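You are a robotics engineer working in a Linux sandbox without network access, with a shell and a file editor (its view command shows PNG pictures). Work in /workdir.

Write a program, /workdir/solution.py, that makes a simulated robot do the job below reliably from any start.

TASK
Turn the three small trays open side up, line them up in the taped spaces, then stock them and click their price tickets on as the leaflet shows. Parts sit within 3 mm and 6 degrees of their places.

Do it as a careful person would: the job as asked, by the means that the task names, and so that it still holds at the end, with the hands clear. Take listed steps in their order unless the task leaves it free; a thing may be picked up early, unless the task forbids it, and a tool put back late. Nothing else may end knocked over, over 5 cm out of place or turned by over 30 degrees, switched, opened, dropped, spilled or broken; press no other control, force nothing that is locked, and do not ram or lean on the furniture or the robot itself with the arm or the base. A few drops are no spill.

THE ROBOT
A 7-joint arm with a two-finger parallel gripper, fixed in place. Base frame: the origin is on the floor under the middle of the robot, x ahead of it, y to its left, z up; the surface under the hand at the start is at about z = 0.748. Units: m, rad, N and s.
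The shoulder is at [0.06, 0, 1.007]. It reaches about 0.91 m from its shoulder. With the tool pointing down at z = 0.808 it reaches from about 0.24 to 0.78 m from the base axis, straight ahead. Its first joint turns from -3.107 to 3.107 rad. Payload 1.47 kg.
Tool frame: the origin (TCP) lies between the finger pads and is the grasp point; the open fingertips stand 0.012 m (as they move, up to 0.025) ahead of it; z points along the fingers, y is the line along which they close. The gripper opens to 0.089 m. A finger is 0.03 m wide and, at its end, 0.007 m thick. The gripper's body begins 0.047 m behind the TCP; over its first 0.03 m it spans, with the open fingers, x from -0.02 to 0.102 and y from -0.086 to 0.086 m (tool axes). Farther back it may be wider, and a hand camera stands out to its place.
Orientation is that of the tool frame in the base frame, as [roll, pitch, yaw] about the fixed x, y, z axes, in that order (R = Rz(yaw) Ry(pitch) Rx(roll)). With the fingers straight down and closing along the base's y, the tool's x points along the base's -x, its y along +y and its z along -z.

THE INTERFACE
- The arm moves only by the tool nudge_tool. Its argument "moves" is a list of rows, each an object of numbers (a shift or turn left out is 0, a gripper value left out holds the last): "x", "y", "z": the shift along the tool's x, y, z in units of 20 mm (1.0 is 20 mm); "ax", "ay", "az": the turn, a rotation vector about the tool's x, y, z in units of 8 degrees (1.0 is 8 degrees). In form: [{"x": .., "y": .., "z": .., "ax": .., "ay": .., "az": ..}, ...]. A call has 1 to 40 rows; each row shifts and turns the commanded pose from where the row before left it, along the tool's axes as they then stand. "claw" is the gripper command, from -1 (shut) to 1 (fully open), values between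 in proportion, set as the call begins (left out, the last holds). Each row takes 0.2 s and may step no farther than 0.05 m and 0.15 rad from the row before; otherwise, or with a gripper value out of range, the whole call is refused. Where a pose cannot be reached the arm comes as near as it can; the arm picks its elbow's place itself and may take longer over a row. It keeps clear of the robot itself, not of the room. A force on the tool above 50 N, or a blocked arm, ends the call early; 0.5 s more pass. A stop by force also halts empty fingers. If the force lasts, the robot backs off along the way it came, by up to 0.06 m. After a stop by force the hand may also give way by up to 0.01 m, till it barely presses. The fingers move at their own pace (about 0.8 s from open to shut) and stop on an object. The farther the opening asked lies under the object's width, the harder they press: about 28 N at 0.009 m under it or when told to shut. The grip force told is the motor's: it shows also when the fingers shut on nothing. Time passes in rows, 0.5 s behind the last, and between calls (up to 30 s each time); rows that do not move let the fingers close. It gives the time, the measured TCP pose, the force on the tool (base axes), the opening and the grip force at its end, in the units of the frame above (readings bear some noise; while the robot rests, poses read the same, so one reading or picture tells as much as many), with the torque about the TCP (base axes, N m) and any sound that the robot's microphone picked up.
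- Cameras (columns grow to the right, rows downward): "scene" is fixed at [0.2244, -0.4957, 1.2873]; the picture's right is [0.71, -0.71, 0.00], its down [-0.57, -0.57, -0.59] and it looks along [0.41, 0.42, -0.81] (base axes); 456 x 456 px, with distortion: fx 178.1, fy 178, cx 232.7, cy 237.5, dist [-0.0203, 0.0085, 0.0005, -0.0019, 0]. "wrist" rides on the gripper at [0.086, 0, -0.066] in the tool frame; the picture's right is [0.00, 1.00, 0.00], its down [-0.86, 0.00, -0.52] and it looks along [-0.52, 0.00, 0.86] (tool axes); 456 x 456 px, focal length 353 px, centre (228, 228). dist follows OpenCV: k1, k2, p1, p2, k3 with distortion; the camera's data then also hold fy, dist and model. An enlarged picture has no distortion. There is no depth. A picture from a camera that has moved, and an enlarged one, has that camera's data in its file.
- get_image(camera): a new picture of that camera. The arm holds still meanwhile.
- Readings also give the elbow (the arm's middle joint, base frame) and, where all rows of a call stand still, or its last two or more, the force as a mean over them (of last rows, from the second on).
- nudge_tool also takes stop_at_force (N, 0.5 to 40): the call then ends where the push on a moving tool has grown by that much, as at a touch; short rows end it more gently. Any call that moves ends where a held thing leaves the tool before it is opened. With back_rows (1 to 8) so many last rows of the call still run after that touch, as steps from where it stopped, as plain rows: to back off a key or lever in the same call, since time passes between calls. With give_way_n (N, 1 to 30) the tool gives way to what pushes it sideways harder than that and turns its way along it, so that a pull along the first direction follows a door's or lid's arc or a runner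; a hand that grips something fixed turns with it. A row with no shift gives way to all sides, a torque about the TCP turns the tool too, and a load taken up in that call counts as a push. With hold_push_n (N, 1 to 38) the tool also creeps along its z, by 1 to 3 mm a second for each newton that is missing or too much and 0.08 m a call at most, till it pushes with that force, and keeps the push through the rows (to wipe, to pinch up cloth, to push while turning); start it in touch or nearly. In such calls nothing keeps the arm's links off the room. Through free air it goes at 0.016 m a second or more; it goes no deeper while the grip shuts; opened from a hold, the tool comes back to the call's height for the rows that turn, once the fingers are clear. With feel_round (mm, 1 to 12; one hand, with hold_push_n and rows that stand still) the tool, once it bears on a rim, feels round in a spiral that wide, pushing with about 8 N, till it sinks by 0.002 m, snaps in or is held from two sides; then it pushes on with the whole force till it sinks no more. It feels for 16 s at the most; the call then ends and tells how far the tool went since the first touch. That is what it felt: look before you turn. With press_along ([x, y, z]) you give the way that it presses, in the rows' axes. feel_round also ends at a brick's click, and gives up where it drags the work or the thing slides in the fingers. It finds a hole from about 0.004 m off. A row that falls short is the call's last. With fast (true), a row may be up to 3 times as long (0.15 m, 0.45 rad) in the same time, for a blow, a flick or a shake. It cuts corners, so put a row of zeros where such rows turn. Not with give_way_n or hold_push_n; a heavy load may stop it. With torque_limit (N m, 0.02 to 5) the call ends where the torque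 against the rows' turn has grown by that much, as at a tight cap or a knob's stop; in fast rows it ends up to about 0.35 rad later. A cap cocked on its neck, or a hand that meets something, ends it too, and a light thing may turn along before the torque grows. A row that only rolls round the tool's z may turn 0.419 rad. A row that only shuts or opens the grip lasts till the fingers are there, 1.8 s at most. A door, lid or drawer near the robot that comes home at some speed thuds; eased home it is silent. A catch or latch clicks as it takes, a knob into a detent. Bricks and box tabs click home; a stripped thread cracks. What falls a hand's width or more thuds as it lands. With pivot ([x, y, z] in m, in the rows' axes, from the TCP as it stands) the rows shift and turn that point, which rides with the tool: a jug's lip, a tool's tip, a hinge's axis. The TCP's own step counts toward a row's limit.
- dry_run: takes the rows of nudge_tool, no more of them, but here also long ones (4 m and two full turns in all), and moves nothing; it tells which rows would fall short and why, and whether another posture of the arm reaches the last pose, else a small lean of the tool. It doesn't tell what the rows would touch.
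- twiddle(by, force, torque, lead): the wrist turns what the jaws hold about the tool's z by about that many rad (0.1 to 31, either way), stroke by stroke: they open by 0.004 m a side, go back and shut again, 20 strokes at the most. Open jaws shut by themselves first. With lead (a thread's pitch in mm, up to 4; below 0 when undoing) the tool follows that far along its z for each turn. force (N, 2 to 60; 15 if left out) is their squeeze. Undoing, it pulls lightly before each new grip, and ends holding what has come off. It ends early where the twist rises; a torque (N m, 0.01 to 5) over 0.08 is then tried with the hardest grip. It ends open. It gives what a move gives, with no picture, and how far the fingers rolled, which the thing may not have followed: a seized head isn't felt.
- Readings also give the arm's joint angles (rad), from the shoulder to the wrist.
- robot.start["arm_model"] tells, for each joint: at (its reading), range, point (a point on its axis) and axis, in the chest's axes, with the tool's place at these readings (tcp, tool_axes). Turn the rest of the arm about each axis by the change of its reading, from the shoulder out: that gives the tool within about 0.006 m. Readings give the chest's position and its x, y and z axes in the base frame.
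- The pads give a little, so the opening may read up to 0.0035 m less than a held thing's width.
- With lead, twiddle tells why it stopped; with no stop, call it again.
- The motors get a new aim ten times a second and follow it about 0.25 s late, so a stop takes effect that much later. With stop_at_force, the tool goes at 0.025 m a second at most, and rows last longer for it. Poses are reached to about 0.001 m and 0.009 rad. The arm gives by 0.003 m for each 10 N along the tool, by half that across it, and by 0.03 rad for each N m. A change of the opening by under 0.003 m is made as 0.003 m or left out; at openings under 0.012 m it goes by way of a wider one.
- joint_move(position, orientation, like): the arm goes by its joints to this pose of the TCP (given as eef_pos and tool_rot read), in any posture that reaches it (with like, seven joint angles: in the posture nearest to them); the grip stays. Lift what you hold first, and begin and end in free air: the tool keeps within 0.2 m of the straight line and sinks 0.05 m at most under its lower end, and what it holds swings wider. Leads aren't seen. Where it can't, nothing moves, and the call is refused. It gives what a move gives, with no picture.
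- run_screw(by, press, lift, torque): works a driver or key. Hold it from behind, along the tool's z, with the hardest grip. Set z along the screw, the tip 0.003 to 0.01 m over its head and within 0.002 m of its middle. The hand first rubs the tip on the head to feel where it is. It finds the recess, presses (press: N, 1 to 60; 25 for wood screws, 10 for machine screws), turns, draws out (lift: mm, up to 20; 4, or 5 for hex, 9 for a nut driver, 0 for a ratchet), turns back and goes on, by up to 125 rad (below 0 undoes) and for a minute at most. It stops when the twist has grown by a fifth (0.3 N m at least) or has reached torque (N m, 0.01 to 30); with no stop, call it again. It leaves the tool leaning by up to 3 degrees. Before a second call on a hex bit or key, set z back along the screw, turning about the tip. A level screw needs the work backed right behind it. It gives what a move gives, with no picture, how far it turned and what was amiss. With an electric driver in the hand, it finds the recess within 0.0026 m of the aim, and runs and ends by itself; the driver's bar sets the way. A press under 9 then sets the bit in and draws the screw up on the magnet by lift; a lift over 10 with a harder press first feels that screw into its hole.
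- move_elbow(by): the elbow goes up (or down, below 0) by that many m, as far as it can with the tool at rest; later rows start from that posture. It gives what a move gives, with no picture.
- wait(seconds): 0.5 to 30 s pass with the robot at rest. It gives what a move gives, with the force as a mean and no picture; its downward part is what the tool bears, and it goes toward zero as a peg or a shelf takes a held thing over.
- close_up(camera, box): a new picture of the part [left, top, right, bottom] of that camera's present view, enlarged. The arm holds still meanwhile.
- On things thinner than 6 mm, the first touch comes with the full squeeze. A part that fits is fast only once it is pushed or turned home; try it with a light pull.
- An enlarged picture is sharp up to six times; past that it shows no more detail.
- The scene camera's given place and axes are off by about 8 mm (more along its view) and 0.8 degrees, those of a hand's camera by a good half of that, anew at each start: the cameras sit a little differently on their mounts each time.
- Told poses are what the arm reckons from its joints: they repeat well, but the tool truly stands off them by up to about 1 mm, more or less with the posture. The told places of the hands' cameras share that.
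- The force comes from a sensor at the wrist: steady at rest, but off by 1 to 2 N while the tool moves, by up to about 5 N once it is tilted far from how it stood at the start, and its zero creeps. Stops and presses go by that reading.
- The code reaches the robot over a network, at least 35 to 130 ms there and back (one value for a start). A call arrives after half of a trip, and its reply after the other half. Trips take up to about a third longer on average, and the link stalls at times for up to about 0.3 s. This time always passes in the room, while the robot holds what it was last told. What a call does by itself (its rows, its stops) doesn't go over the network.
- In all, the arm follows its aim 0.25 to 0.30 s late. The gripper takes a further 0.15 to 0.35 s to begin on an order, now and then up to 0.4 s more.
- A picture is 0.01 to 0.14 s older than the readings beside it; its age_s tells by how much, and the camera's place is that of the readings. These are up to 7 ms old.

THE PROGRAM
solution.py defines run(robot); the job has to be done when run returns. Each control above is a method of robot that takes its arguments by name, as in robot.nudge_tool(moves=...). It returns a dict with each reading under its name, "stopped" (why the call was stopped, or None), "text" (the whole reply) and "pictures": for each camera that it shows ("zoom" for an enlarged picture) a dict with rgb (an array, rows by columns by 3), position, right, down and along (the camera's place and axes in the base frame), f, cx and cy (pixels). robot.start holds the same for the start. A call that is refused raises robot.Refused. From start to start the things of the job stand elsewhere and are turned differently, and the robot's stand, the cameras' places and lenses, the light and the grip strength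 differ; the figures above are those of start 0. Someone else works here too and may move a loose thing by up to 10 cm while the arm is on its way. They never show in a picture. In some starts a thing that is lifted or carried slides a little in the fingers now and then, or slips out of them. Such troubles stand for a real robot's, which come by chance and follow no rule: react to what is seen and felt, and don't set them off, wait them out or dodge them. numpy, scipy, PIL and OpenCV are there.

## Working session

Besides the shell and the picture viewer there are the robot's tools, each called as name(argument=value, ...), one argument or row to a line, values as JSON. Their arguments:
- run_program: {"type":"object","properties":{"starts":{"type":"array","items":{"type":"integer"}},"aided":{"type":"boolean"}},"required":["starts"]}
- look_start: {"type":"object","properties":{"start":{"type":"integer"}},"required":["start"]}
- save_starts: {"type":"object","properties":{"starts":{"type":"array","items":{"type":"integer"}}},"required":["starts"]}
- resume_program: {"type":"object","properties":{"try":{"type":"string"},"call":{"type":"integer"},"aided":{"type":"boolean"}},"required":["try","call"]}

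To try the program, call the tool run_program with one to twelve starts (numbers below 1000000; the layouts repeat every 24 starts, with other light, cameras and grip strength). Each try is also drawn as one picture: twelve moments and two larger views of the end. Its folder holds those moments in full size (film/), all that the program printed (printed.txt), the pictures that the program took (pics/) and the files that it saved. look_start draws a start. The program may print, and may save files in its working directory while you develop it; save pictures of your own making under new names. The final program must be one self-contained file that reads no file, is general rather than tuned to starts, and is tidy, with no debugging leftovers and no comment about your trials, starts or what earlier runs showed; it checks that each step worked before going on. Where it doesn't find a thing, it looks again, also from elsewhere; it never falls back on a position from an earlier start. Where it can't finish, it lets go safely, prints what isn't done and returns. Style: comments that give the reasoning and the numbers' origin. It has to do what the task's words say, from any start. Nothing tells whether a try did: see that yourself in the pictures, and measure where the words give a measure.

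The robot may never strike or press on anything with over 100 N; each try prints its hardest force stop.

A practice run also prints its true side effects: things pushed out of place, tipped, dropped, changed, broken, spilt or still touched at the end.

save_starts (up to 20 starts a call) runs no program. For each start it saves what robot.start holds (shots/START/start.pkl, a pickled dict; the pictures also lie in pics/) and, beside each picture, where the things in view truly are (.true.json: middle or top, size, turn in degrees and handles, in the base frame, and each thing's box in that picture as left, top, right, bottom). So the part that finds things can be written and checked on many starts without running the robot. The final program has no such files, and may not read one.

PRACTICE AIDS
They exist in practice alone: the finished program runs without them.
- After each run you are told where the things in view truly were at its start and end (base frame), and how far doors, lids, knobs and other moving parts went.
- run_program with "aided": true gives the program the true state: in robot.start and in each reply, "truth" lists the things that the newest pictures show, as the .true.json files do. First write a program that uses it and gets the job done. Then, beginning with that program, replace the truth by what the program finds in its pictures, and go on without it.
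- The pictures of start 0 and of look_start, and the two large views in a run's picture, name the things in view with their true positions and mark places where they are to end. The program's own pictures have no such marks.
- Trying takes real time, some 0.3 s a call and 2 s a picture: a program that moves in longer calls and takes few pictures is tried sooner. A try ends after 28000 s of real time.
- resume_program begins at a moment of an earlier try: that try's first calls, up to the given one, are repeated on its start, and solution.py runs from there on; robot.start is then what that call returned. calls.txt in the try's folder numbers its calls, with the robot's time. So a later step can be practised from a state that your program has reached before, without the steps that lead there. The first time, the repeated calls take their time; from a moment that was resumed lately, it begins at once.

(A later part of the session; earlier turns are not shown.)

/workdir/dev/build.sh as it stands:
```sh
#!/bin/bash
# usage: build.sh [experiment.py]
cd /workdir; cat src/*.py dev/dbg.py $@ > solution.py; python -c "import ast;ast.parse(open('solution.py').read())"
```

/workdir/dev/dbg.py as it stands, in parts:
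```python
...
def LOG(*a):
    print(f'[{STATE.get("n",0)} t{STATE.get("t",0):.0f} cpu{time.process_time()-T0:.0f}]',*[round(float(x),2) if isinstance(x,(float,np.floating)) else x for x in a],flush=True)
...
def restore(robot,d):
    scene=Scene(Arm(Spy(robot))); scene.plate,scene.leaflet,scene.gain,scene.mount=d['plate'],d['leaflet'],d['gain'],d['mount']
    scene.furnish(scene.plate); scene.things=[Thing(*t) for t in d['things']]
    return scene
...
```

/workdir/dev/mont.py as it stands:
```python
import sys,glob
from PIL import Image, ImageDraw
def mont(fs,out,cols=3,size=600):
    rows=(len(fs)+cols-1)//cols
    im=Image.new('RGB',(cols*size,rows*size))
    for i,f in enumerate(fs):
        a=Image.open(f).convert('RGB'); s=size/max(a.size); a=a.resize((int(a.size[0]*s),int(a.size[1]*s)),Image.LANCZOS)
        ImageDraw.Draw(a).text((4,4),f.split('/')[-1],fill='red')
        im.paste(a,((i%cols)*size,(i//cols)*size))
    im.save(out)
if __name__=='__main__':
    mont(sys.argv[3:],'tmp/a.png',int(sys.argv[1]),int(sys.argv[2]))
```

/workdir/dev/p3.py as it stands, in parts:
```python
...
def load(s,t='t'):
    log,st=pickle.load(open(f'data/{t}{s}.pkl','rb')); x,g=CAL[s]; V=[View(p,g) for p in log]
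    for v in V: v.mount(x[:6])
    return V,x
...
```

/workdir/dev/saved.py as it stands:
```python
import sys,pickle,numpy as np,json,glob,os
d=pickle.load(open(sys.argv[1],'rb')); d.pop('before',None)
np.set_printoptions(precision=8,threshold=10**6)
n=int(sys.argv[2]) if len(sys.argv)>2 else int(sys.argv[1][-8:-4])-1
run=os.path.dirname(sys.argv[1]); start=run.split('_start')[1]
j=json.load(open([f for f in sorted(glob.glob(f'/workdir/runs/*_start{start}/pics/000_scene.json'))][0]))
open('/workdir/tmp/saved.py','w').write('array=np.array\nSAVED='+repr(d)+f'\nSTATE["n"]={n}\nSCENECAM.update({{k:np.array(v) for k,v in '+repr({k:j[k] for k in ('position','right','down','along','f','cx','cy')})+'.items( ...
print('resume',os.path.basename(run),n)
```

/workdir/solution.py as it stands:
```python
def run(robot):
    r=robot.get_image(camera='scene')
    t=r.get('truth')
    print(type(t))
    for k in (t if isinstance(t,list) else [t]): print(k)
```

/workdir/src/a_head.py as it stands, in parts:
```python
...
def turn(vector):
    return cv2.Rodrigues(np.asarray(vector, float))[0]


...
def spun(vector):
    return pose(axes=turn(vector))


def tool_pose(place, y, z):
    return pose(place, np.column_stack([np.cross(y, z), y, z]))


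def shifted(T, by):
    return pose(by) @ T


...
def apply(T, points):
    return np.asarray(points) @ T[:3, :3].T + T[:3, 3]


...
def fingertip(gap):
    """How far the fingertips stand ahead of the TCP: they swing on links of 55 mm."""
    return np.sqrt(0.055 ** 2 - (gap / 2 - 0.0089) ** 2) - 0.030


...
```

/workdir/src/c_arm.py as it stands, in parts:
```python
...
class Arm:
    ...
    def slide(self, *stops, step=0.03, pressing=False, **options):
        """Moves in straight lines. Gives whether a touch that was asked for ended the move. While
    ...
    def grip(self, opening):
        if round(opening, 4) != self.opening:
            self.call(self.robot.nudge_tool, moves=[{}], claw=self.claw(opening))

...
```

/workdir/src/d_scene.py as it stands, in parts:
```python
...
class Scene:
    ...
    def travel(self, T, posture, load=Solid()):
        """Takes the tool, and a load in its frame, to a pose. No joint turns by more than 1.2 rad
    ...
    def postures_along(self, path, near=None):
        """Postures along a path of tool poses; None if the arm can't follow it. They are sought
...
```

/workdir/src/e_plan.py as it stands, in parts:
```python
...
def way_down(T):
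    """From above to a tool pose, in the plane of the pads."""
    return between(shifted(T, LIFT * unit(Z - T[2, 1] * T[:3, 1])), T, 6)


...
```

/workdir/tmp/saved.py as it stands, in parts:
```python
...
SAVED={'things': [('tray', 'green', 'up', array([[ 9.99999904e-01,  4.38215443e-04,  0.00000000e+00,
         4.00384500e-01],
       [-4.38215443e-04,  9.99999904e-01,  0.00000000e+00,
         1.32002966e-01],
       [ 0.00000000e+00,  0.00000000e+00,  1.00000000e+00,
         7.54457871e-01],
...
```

resume_program(
  try="032_start0",
  call=737,
  aided=true,
)

```text
start 0: the program ran to its end; ended at 1086 s after 1 calls; force stops 0; side effects: none; picture: runs/034_start0/film.png
truly, at the start (base frame, m): 
truly, at the end (base frame, m): small basket tray middle [0.401, 0.132, 0.786], turned -90.0 degrees; small basket tray middle [0.4, -0.106, 0.786], turned -90.0 degrees; small basket tray middle [0.4, -0.342, 0.786], turned -90.0 degrees; dish bar pack middle [0.401, 0.132, 0.779], turned 0.0 degrees; dish bar pack middle [0.4, 0.074, 0.779], turned 0.0 degrees; dish bar pack middle [0.402, 0.19, 0.779], turned 0.0 degrees; scrub pad pack middle [0.4, -0.106, 0.786], turned 0.0 degrees; scrub pad pack middle [0.4, -0.047, 0.786], turned 0.0 degrees; scrub pad pack middle [0.4, -0.163, 0.786], turned -180.0 degrees; laundry bar pack middle [0.4, -0.401, 0.782], turned 180.0 degrees; laundry bar pack middle [0.399, -0.284, 0.782], turned -180.0 degrees; laundry bar pack middle [0.399, -0.343, 0.782], turned 0.0 degrees; price ticket middle [0.275, 0.133, 0.781], turned -90.0 degrees; price ticket middle [0.275, -0.105, 0.781], turned -90.0 degrees; price ticket middle [0.568, -0.225, 0.747], turned 60.0 degrees; leaflet middle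 [0.779, -0.1, 0.873], turned -88.0 degrees
<class 'list'>
{'name': 'small basket tray', 'centre': [0.401, 0.132, 0.786], 'size': [0.231, 0.163, 0.06], 'yaw': -90.0, 'tilt': 0, 'foot_top_z': [0.756, 0.816]}
{'name': 'small basket tray', 'centre': [0.4, -0.106, 0.786], 'size': [0.231, 0.163, 0.06], 'yaw': -90.0, 'tilt': 0, 'foot_top_z': [0.756, 0.816]}
{'name': 'small basket tray', 'centre': [0.4, -0.342, 0.786], 'size': [0.231, 0.163, 0.06], 'yaw': -90.0, 'tilt': 0, 'foot_top_z': [0.756, 0.816]}
{'name': 'dish bar pack', 'centre': [0.401, 0.132, 0.779], 'size': [0.09, 0.042, 0.04], 'yaw': 0.0, 'tilt': 0, 'foot_top_z': [0.759, 0.799]}
{'name': 'dish bar pack', 'centre': [0.4, 0.074, 0.779], 'size': [0.09, 0.042, 0.04], 'yaw': 0.0, 'tilt': 0, 'foot_top_z': [0.759, 0.799]}
{'name': 'dish bar pack', 'centre': [0.402, 0.19, 0.779], 'size': [0.09, 0.042, 0.04], 'yaw': 0.0, 'tilt': 0, 'foot_top_z': [0.759, 0.799]}
{'name': 'scrub pad pack', 'centre': [0.4, -0.106, 0.786], 'size': [0.095, 0.04, 0.055], 'yaw': 0.0, 'tilt': 0, 'foot_top_z': [0.759, 0.814]}
{'name': 'scrub pad pack', 'centre': [0.4, -0.047, 0.786], 'size': [0.095, 0.04, 0.055], 'yaw': 0.0, 'tilt': 0, 'foot_top_z': [0.759, 0.814]}
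{'name': 'scrub pad pack', 'centre': [0.4, -0.163, 0.786], 'size': [0.095, 0.04, 0.055], 'yaw': -180.0, 'tilt': 0, 'foot_top_z': [0.759, 0.814]}
{'name': 'laundry bar pack', 'centre': [0.4, -0.401, 0.782], 'size': [0.1, 0.04, 0.046], 'yaw': 180.0, 'tilt': 0, 'foot_top_z': [0.759, 0.805]}
{'name': 'laundry bar pack', 'centre': [0.399, -0.284, 0.782], 'size': [0.1, 0.04, 0.046], 'yaw': -180.0, 'tilt': 0, 'foot_top_z': [0.759, 0.805]}
{'name': 'laundry bar pack', 'centre': [0.399, -0.343, 0.782], 'size': [0.1, 0.04, 0.046], 'yaw': 0.0, 'tilt': 0, 'foot_top_z': [0.759, 0.805]}
{'name': 'price ticket', 'centre': [0.275, 0.133, 0.781], 'size': [0.07, 0.02, 0.049], 'yaw': -90.0, 'tilt': 0, 'foot_top_z': [0.756, 0.805]}
{'name': 'price ticket', 'centre': [0.275, -0.105, 0.781], 'size': [0.07, 0.02, 0.049], 'yaw': -90.0, 'tilt': 0, 'foot_top_z': [0.756, 0.805]}
{'name': 'price ticket', 'centre': [0.568, -0.225, 0.747], 'size': [0.07, 0.02, 0.049], 'yaw': 60.0, 'tilt': 101, 'foot_top_z': [0.732, 0.761]}
{'name': 'leaflet', 'centre': [0.779, -0.1, 0.873], 'size': [0.42, 0.193, 0.265], 'yaw': -88.0, 'tilt': 0, 'foot_top_z': [0.74, 1.005]}
```

```bash
cd /workdir && cat > dev/x6.py <<'E'
def run(robot):
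    scene=restore(robot,SAVED); arm=scene.arm
    LOG('plate',scene.plate[:3,3]*1e3)
    for gap in (0.0,OPEN):
      for x,y,z in ((0.0,-0.40,0),(-0.11,0.12,0),(0.0,-0.51,-0.015),(0.2,0.1,-0.015),(0.25,-0.35,-0.015)):
        p=apply(scene.plate,(x,y,z))
        T=tool_pose(p+Z*fingertip(gap),(X if x==0 else Y),-Z)
        path=way_down(T); q=scene.postures_along(path)
        if q is None:
            T=T@spun(Z*np.pi); path=way_down(T); q=scene.postures_along(path)
        scene.travel(path[0],q[0]); arm.grip(gap)
        arm.slide(shifted(T,0.006*Z),step=0.01); out=[]
        for h in range(4,-6,-1):
            arm.slide(shifted(T,h*0.001*Z),pressing=True); out.append((round((arm.tool-T)[2,3]*1e3,1),float(arm.force[2])))
            if arm.force[2]>7: break
        LOG(gap,x,y,z,[(float(a),b) for a,b in out[-4:]])
        arm.slide(path[0])
E
python dev/saved.py runs/032_start0/n0738.pkl && dev/build.sh tmp/saved.py dev/x6.py
```

```text
resume 032_start0 737
```

resume_program(
  try="032_start0",
  call=737,
)

```text
start 0: the program crashed; ended at 1151 s after 53 calls; force stops 0; side effects: none; picture: runs/035_start0/film.png
truly, at the start (base frame, m): 
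truly, at the end (base frame, m): small basket tray middle [0.401, 0.132, 0.786], turned -90.0 degrees; small basket tray middle [0.4, -0.106, 0.786], turned -90.0 degrees; small basket tray middle [0.4, -0.342, 0.786], turned -90.0 degrees; dish bar pack middle [0.401, 0.132, 0.779], turned 0.0 degrees; dish bar pack middle [0.4, 0.074, 0.779], turned 0.0 degrees; dish bar pack middle [0.402, 0.19, 0.779], turned 0.0 degrees; scrub pad pack middle [0.4, -0.106, 0.786], turned 0.0 degrees; scrub pad pack middle [0.4, -0.047, 0.786], turned 0.0 degrees; scrub pad pack middle [0.4, -0.163, 0.786], turned -180.0 degrees; laundry bar pack middle [0.4, -0.401, 0.782], turned 180.0 degrees; laundry bar pack middle [0.399, -0.284, 0.782], turned -180.0 degrees; laundry bar pack middle [0.399, -0.343, 0.782], turned 0.0 degrees; price ticket middle [0.275, 0.133, 0.781], turned -90.0 degrees; price ticket middle [0.275, -0.105, 0.781], turned -90.0 degrees; price ticket middle [0.568, -0.225, 0.747], turned 60.0 degrees; leaflet middle [0.779, -0.1, 0.873], turned -88.0 degrees
[737 t0 cpu0] plate [ 399.5 -105.4  754.5]
[750 t1102 cpu0] 0.0 0.0 -0.4 0 [(1.2, 2.1), (1.1, 4.2), (1.1, 5.8), (1.1, 7.6)]
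[760 t1115 cpu0] 0.0 -0.11 0.12 0 [(1.6, 0.3), (1.5, 3.5), (1.5, 7.0), (1.5, 10.4)]
[774 t1131 cpu0] 0.0 0.0 -0.51 -0.01 [(0.1, 3.8), (0.1, 5.2), (0.1, 6.5), (0.1, 7.9)]
[789 t1150 cpu0] 0.0 0.2 0.1 -0.01 [(0.4, 2.3), (0.3, 4.6), (0.3, 6.3), (0.3, 8.1)]
Traceback (most recent call last):
  File "solution.py", line 1987, in run
    scene.travel(path[0],q[0]); arm.grip(gap)
                         ~^^^
TypeError: 'NoneType' object is not subscriptable
```

```bash
cd /workdir && cat dev/q14.py | head -40; grep -l calibrate dev/*.py; python - <<'E'
import pickle,numpy as np
np.set_printoptions(precision=1,suppress=True,linewidth=200)
d=pickle.load(open('data/cal3.pkl','rb'))
for s,v in d.items(): print(s,v[0][:3,3]*1e3,v[1][:3]*1e3)
E
```

```text
exec(open('dev/lib.py').read())
R=[];out={}
old=pickle.load(open('/workdir/data/cal2.pkl','rb'))
for s in range(20):
    sc,V=offline(s); v=V[1]
    log,st=pickle.load(open(f'/workdir/data/t{s}.pkl','rb')); T=pose(log[1]['p'],log[1]['R'])
    p,m,miss=calibrate(V[1:9],sc.plate,T)
    at,uv,n=finger_edges(V[1:9],T)
    print(s,'plate',p[:3,3]*1e3,round(yaw_of(p)/DEG,2),'d',(p-sc.plate)[:3,3]*1e3,'dm',(m-sc.mount)[:3]*1e3,(m-sc.mount)[3:]/DEG,round(miss,3),np.median(((uv-v.project(at))*n).sum(1).reshape(6,5),1))
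    out[s]=(p,m,old[s][2])
pickle.dump(out,open('data/cal3.pkl','wb'))
dev/p1.py
dev/p2.py
dev/q1.py
dev/q14.py
0 [ 399.6 -105.7  755. ] [ 3.7 -2.4  1.5]
1 [399.6  -5.1 755.3] [-1.1  3.2  4.7]
2 [400.4  -4.2 755.5] [ 0.4  0.7 -4.3]
3 [450.1 -53.7 755.1] [5.2 8.4 4.7]
4 [400.6  95.  755.1] [-2.1 -0.8  1.8]
5 [ 398.8 -154.   754.3] [ 0.1 -1.   6. ]
6 [400.9  -4.3 755.3] [2.2 2.1 2.5]
7 [ 449.9 -104.7  755.2] [ -1.3   3.3 -10.1]
8 [400.1  94.9 755.2] [-0.7 -3.1 -0.3]
9 [ 399.8 -104.2  755. ] [-1.4 -3.8  7.4]
10 [399.5 -54.4 755.4] [-3.4 -2.5 -1. ]
11 [450.4  -6.1 755.4] [ 1.9  1.8 -1.4]
12 [448.5  -4.  755.7] [-0.6  0.6 -2.1]
13 [400.6  -5.4 755.4] [ 3.4 -1.5 -8.5]
14 [ 400.3 -105.5  754.8] [1.5 0.6 8.8]
15 [400.  -54.1 755.6] [-0.8 -0.1 -7.5]
16 [399.9 195.  755.2] [-1.4 -2.2 -2.6]
17 [451.  -55.4 755.1] [-1.1 -0.6 -0.1]
18 [499.4 -55.7 754.8] [-1.1 -2.1  0.4]
19 [ 449.6 -105.2  755. ] [-1.9  0.3 -9.8]
```

```bash
cd /workdir && cat dev/lf2.py | head -30; ls tmp | head -50; find . -iname "*leaf*" | head
```

```text
import cv2,json,numpy as np
from scipy.optimize import least_squares
def cents(f):
    im=cv2.imread(f+'.png')[...,::-1].astype(float); j=json.load(open(f+'.json')); R,G,B=im.transpose(2,0,1); out=[]
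    for n,m in (('b',B-np.maximum(R,G)),('y',np.minimum(R,G)-B),('g',G-np.maximum(R,B))):
        m=cv2.GaussianBlur(m,(0,0),0.7); k,l,st,c=cv2.connectedComponentsWithStats((m>np.percentile(m[m>25],70)*0.5 if (m>25).sum()>200 else m>999).astype('u1'))
        for i in range(1,k):
            x,y,w,h,a=st[i]
            if a>500 and x>0 and x+w<456 and h>w*1.2 and a>0.55*w*h:
                u=c[i]+.5; r=np.array(j['along'])+((u[0]-j['cx'])*np.array(j['right'])+(u[1]-j['cy'])*np.array(j['down']))/j['f']; out.append((n,r/np.linalg.norm(r),a))
    return out
for fs in (['runs/007_start0/pics/004_zoom','runs/007_start0/pics/005_zoom'],['runs/018_start8/pics/036_zoom']):
    C=sum([cents(f) for f in fs],[]); m=np.mean([c[1] for c in C],0); A=np.array([c[1]/(c[1]@m) for c in C]); A-=A.mean(0); d=np.linalg.svd(A)[2]; t=A@d[0]*np.sign(d[0][1])
    o=np.argsort(t); t=t[o]; n=[C[i][0] for i in o]; keep=np.r_[True,np.diff(t)>0.003]; t=t[keep]; n=np.array(n)[keep]; print(n,t,(A@d[1])[o][keep].round(5))
    idx={'b':[-1,0,1],'y':[-1,0,1],'g':[-1,0,1]}
    if (n=='b').sum()==2: idx['b']=[0,1]
    ks=np.concatenate([idx[c] for c in 'byg']); ci=np.array(['byg'.index(c) for c in n])
    def f(x): y=(ci-1)*238+ks*x[3:][ci]; return (x[0]*t+x[1])/(1+x[2]*t)-y
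    s=least_squares(f,[1000,0,0,58,58,58]); print(s.x[3:],s.fun.round(2))
a.png
a0.png
a1.png
a2.png
b.png
cal0.npy
saved.py
```

```bash
cd /workdir && ls runs/007_start0/pics runs/018_start8/pics | grep zoom.png; python dev/lf2.py; python dev/mont.py 3 600 $(ls runs/007_start0/pics/*zoom.png | head -6) $(ls runs/018_start8/pics/*zoom.png | tail -3)
```

```text
004_zoom.png
005_zoom.png
011_zoom.png
012_zoom.png
018_zoom.png
019_zoom.png
025_zoom.png
031_zoom.png
037_zoom.png
043_zoom.png
049_zoom.png
055_zoom.png
061_zoom.png
067_zoom.png
073_zoom.png
079_zoom.png
004_zoom.png
007_zoom.png
011_zoom.png
012_zoom.png
015_zoom.png
019_zoom.png
022_zoom.png
026_zoom.png
029_zoom.png
033_zoom.png
036_zoom.png
['b' 'b' 'b' 'y' 'y' 'y' 'g' 'g' 'g'] [-0.18201071 -0.14637562 -0.11084854 -0.03598864 -0.00023168  0.03561319
  0.11068488  0.14664184  0.18251526] [ 2.e-05  5.e-05 -5.e-05  2.e-05 -6.e-05 -5.e-05  4.e-05  1.e-05  1.e-05]
[58.03744987 58.15637758 58.10219946] [-0.04  0.08 -0.04  0.01 -0.03  0.01 -0.03  0.07 -0.03]
['b' 'b' 'y' 'y' 'y' 'g' 'g' 'g'] [-0.20993066 -0.16630995 -0.07391222 -0.02947604  0.01521539  0.10939262
  0.15477853  0.20024232] [ 3.e-05  1.e-05 -3.e-05 -3.e-05  0.e+00  2.e-05 -0.e+00  1.e-05]
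[57.97286025 58.17601014 58.09501189] [ 0.    0.    0.01 -0.02  0.01 -0.03  0.06 -0.03]
```

View /workdir/tmp/a.png

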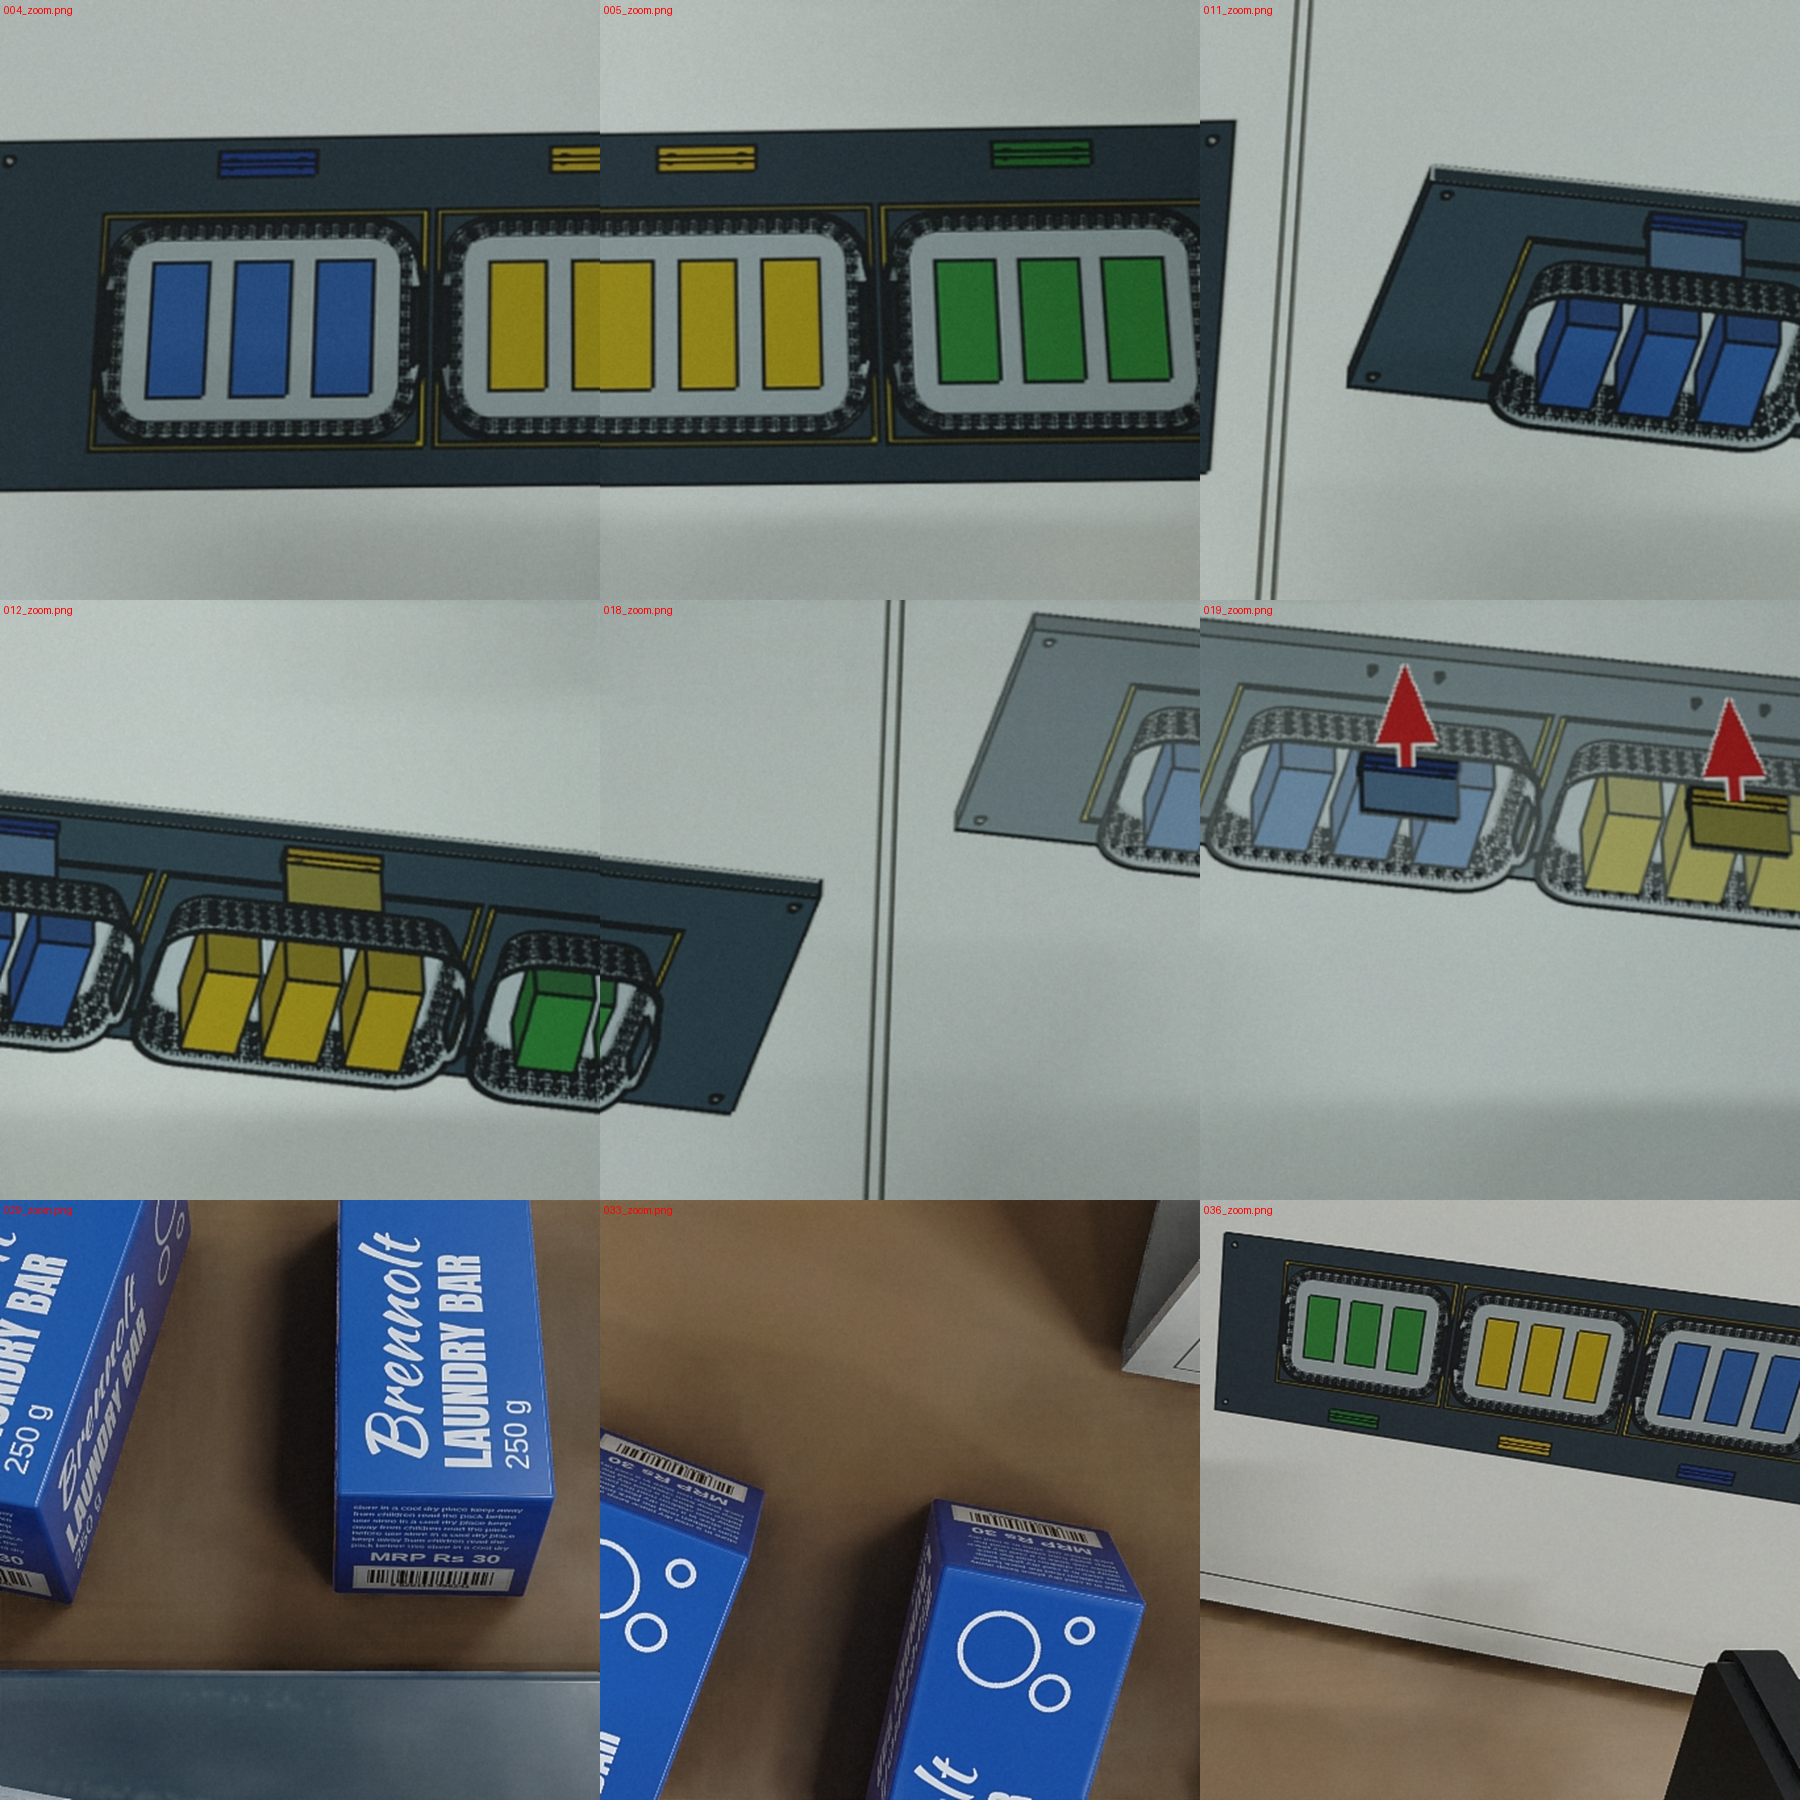

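```bash
cd /workdir && cat > dev/x6.py <<'E'
def run(robot):
    scene=restore(robot,SAVED); arm=scene.arm
    gap=0.046
    p=apply(scene.plate,(0.05,-0.655,-0.015))
    for side in (1,-1):
        T=tool_pose(p+Z*fingertip(gap),side*Y,-Z); path=way_down(T); q=scene.postures_along(path)
        if q is not None: break
    scene.travel(path[0],q[0]); arm.grip(gap)
    y=0
    for depth in (3,6,9,12,15,18,21,24):
        A=shifted(T,(0,y,-depth*1e-3)); arm.slide(A,step=0.01)
        hit=arm.slide(shifted(A,Y*0.04),step=0.001,stop_at_force=3)
        LOG(depth,hit,(arm.tool-T)[:3,3]*1e3,arm.force,arm.gap*1e3)
        y=(arm.tool-T)[1,3]-0.008
        arm.slide(shifted(T,(0,y,-depth*1e-3)))
    arm.slide(path[0])
E
dev/build.sh tmp/saved.py dev/x6.py
```

```text
(no output)
```

resume_program(
  try="032_start0",
  call=737,
)

```text
start 0: the program crashed; ended at 1086 s after 0 calls; force stops 0; side effects: none; picture: runs/036_start0/film.png
truly, at the start (base frame, m): 
truly, at the end (base frame, m): small basket tray middle [0.401, 0.132, 0.786], turned -90.0 degrees; small basket tray middle [0.4, -0.106, 0.786], turned -90.0 degrees; small basket tray middle [0.4, -0.342, 0.786], turned -90.0 degrees; dish bar pack middle [0.401, 0.132, 0.779], turned 0.0 degrees; dish bar pack middle [0.4, 0.074, 0.779], turned 0.0 degrees; dish bar pack middle [0.402, 0.19, 0.779], turned 0.0 degrees; scrub pad pack middle [0.4, -0.106, 0.786], turned 0.0 degrees; scrub pad pack middle [0.4, -0.047, 0.786], turned 0.0 degrees; scrub pad pack middle [0.4, -0.163, 0.786], turned -180.0 degrees; laundry bar pack middle [0.4, -0.401, 0.782], turned 180.0 degrees; laundry bar pack middle [0.399, -0.284, 0.782], turned -180.0 degrees; laundry bar pack middle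 [0.399, -0.343, 0.782], turned 0.0 degrees; price ticket middle [0.275, 0.133, 0.781], turned -90.0 degrees; price ticket middle [0.275, -0.105, 0.781], turned -90.0 degrees; price ticket middle [0.568, -0.225, 0.747], turned 60.0 degrees; leaflet middle [0.779, -0.1, 0.873], turned -88.0 degrees
Traceback (most recent call last):
  File "solution.py", line 1984, in run
    scene.travel(path[0],q[0]); arm.grip(gap)
                         ~^^^
TypeError: 'NoneType' object is not subscriptable
```

```bash
cd /workdir && sed -i 's/(0.05,-0.655,-0.015)/(-0.245,-0.40,-0.015)/; s/side\*Y,-Z/side*X,-Z/; s/(0,y,-depth/(y,0,-depth/g; s/Y\*0.04/X*0.045/; s/(arm.tool-T)\[1,3\]/(arm.tool-T)[0,3]/' dev/x6.py && dev/build.sh tmp/saved.py dev/x6.py
```

```text
(no output)
```

resume_program(
  try="032_start0",
  call=737,
)

```text
start 0: the program ran to its end; ended at 1136 s after 29 calls; force stops 0; side effects: none; picture: runs/037_start0/film.png
truly, at the start (base frame, m): 
truly, at the end (base frame, m): small basket tray middle [0.401, 0.132, 0.786], turned -90.0 degrees; small basket tray middle [0.4, -0.106, 0.786], turned -90.0 degrees; small basket tray middle [0.4, -0.342, 0.786], turned -90.0 degrees; dish bar pack middle [0.401, 0.132, 0.779], turned 0.0 degrees; dish bar pack middle [0.4, 0.074, 0.779], turned 0.0 degrees; dish bar pack middle [0.402, 0.19, 0.779], turned 0.0 degrees; scrub pad pack middle [0.4, -0.106, 0.786], turned 0.0 degrees; scrub pad pack middle [0.4, -0.047, 0.786], turned 0.0 degrees; scrub pad pack middle [0.4, -0.163, 0.786], turned -180.0 degrees; laundry bar pack middle [0.4, -0.401, 0.782], turned 180.0 degrees; laundry bar pack middle [0.399, -0.284, 0.782], turned -180.0 degrees; laundry bar pack middle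 [0.399, -0.343, 0.782], turned 0.0 degrees; price ticket middle [0.275, 0.133, 0.781], turned -90.0 degrees; price ticket middle [0.275, -0.105, 0.781], turned -90.0 degrees; price ticket middle [0.568, -0.225, 0.747], turned 60.0 degrees
[743 t1103 cpu0] 3 True [27.6 -0.2 -3.7] [-1.7 -0.3  0.2] 46.0
[746 t1108 cpu0] 6 True [29.5 -0.3 -6. ] [-1.8 -0.4 -0.1] 46.0
[749 t1111 cpu0] 9 True [22.3  0.3 -7.5] [ 0.3 -0.6  0.5] 46.0
[752 t1115 cpu0] 12 True [ 18.3   0.  -13. ] [-1.5 -0.7  0. ] 45.5
[755 t1120 cpu0] 15 True [ 18.5  -0.2 -14.9] [-1.2 -0.7 -0.2] 45.5
[758 t1124 cpu0] 18 True [ 18.4  -0.1 -18. ] [-0.9 -0.6  0.1] 45.5
[761 t1129 cpu0] 21 True [ 18.1   0.1 -20.8] [-1.2 -0.8  0.1] 45.5
[764 t1134 cpu0] 24 True [ 18.1   0.1 -24.4] [-0.9 -0.6 -0.2] 45.5
```

```bash
cd /workdir && cat > dev/x6.py <<'E'
def run(robot):
    scene=restore(robot,SAVED); arm=scene.arm
    gap=0.046
    p=apply(scene.plate,(-0.245,-0.40,-0.015))
    for side in (1,-1):
        T=tool_pose(p+Z*fingertip(gap),side*X,-Z); path=way_down(T); q=scene.postures_along(path)
        if q is not None: break
    scene.travel(path[0],q[0]); arm.grip(gap)
    for tilt,xs in ((0,(31,30,29,28,27,25,23,21,20,19,18,17,16,15,13,10,6)),(30,(26,22,20,17,14)),(-30,(26,22))):
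      z=turn(X*tilt*DEG)@-Z
      for x in xs:
        A=tool_pose(p+X*x*1e-3-z*fingertip(gap),side*X,z)
        arm.slide(shifted(A,Z*(0.014 if tilt else 0.004)),step=0.01)
        hit=arm.slide(shifted(A,-Z*0.045),step=0.002,stop_at_force=4)
        LOG(tilt,x,hit,(arm.tool-A)[:3,3]*1e3,arm.force,arm.gap*1e3)
        arm.slide(shifted(A,Z*0.014),step=0.01)
    arm.slide(path[0])
E
dev/build.sh tmp/saved.py dev/x6.py
```

```text
(no output)
```

resume_program(
  try="032_start0",
  call=737,
)

```text
start 0: the program ran to its end; ended at 1241 s after 77 calls; force stops 0; side effects: none; picture: runs/038_start0/film.png
truly, at the start (base frame, m): 
truly, at the end (base frame, m): small basket tray middle [0.401, 0.132, 0.786], turned -90.0 degrees; small basket tray middle [0.4, -0.106, 0.786], turned -90.0 degrees; small basket tray middle [0.4, -0.342, 0.786], turned -90.0 degrees; dish bar pack middle [0.401, 0.132, 0.779], turned 0.0 degrees; dish bar pack middle [0.4, 0.074, 0.779], turned 0.0 degrees; dish bar pack middle [0.402, 0.19, 0.779], turned 0.0 degrees; scrub pad pack middle [0.4, -0.106, 0.786], turned 0.0 degrees; scrub pad pack middle [0.4, -0.047, 0.786], turned 0.0 degrees; scrub pad pack middle [0.4, -0.163, 0.786], turned -180.0 degrees; laundry bar pack middle [0.4, -0.401, 0.782], turned 180.0 degrees; laundry bar pack middle [0.399, -0.284, 0.782], turned -180.0 degrees; laundry bar pack middle [0.399, -0.343, 0.782], turned 0.0 degrees; price ticket middle [0.275, 0.133, 0.781], turned -90.0 degrees; price ticket middle [0.275, -0.105, 0.781], turned -90.0 degrees; price ticket middle [0.568, -0.225, 0.747], turned 60.0 degrees
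[743 t1098 cpu0] 0 31 True [-0.1 -0.5  0.4] [ 0.1 -0.4  0.6] 46.0
[746 t1102 cpu0] 0 30 True [-0.2 -0.3  0.4] [-0.1 -0.2  0.8] 46.0
[749 t1105 cpu0] 0 29 True [-0.1 -0.2  0.6] [ 0.3 -0.4  0.5] 46.0
[752 t1109 cpu0] 0 28 True [-0.1  0.6  0.5] [ 0.2 -0.4  0.4] 46.0
[755 t1112 cpu0] 0 27 True [ 0.  -0.4  0.5] [-0.4 -0.5  0.4] 46.0
[758 t1117 cpu0] 0 25 True [-0.8 -0.1 -7.6] [-0.4  0.2  1. ] 46.0
[761 t1122 cpu0] 0 23 True [ 0.4  0.2 -7.5] [ 0.  -0.3  0.6] 46.0
[764 t1126 cpu0] 0 21 True [ 0.1 -0.5 -7.6] [ 0.2 -0.3  0.3] 46.0
[767 t1131 cpu0] 0 20 True [ 0.6  0.1 -7.5] [-0.1 -0.4  0.4] 46.0
[770 t1135 cpu0] 0 19 True [-0.2  0.7 -7.1] [-0.1 -0.4  0.4] 46.0
[773 t1143 cpu0] 0 18 True [ -0.6   0.  -40.3] [-0.9 -0.1  0.9] 46.0
[776 t1152 cpu0] 0 17 True [  0.1  -0.2 -41.1] [-1.4  0.   0.8] 45.5
[779 t1160 cpu0] 0 16 True [ -0.6  -0.8 -42.7] [-1.7 -1.   0.9] 45.5
[782 t1169 cpu0] 0 15 True [  0.7   0.1 -41.6] [-0.1 -0.3  0.5] 46.0
[785 t1178 cpu0] 0 13 False [ -0.3  -0.1 -45.4] [ 0.2 -0.4  0.2] 46.0
[788 t1186 cpu0] 0 10 False [  0.2   0.4 -46.9] [ 0.2 -0.5  0.5] 46.0
[791 t1195 cpu0] 0 6 False [  0.3   0.  -48. ] [ 0.5 -0.4  0.2] 46.0
[794 t1200 cpu0] 30 26 True [0.1 0.1 7.5] [ 0.1 -0.3  0.9] 46.0
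[797 t1205 cpu0] 30 22 True [-0.2 -0.1 -4.6] [ 0.3 -0.1  1.1] 46.0
[800 t1210 cpu0] 30 20 True [ 0.1 -0.1 -5.1] [0.3 0.1 1.4] 46.0
[803 t1217 cpu0] 30 17 True [ -0.4  -0.9 -30. ] [-0.6 -0.2  0.4] 46.0
[806 t1226 cpu0] 30 14 True [ -0.2  -0.3 -34.4] [ 0.3 -0.2  0.7] 46.0
[809 t1234 cpu0] -30 26 True [ 0.2  0.5 -4.2] [-1.8 -0.4  0.9] 46.0
[812 t1239 cpu0] -30 22 True [ 1.2 -0.5 -4.5] [ 0.1 -0.3  0.4] 46.0
```

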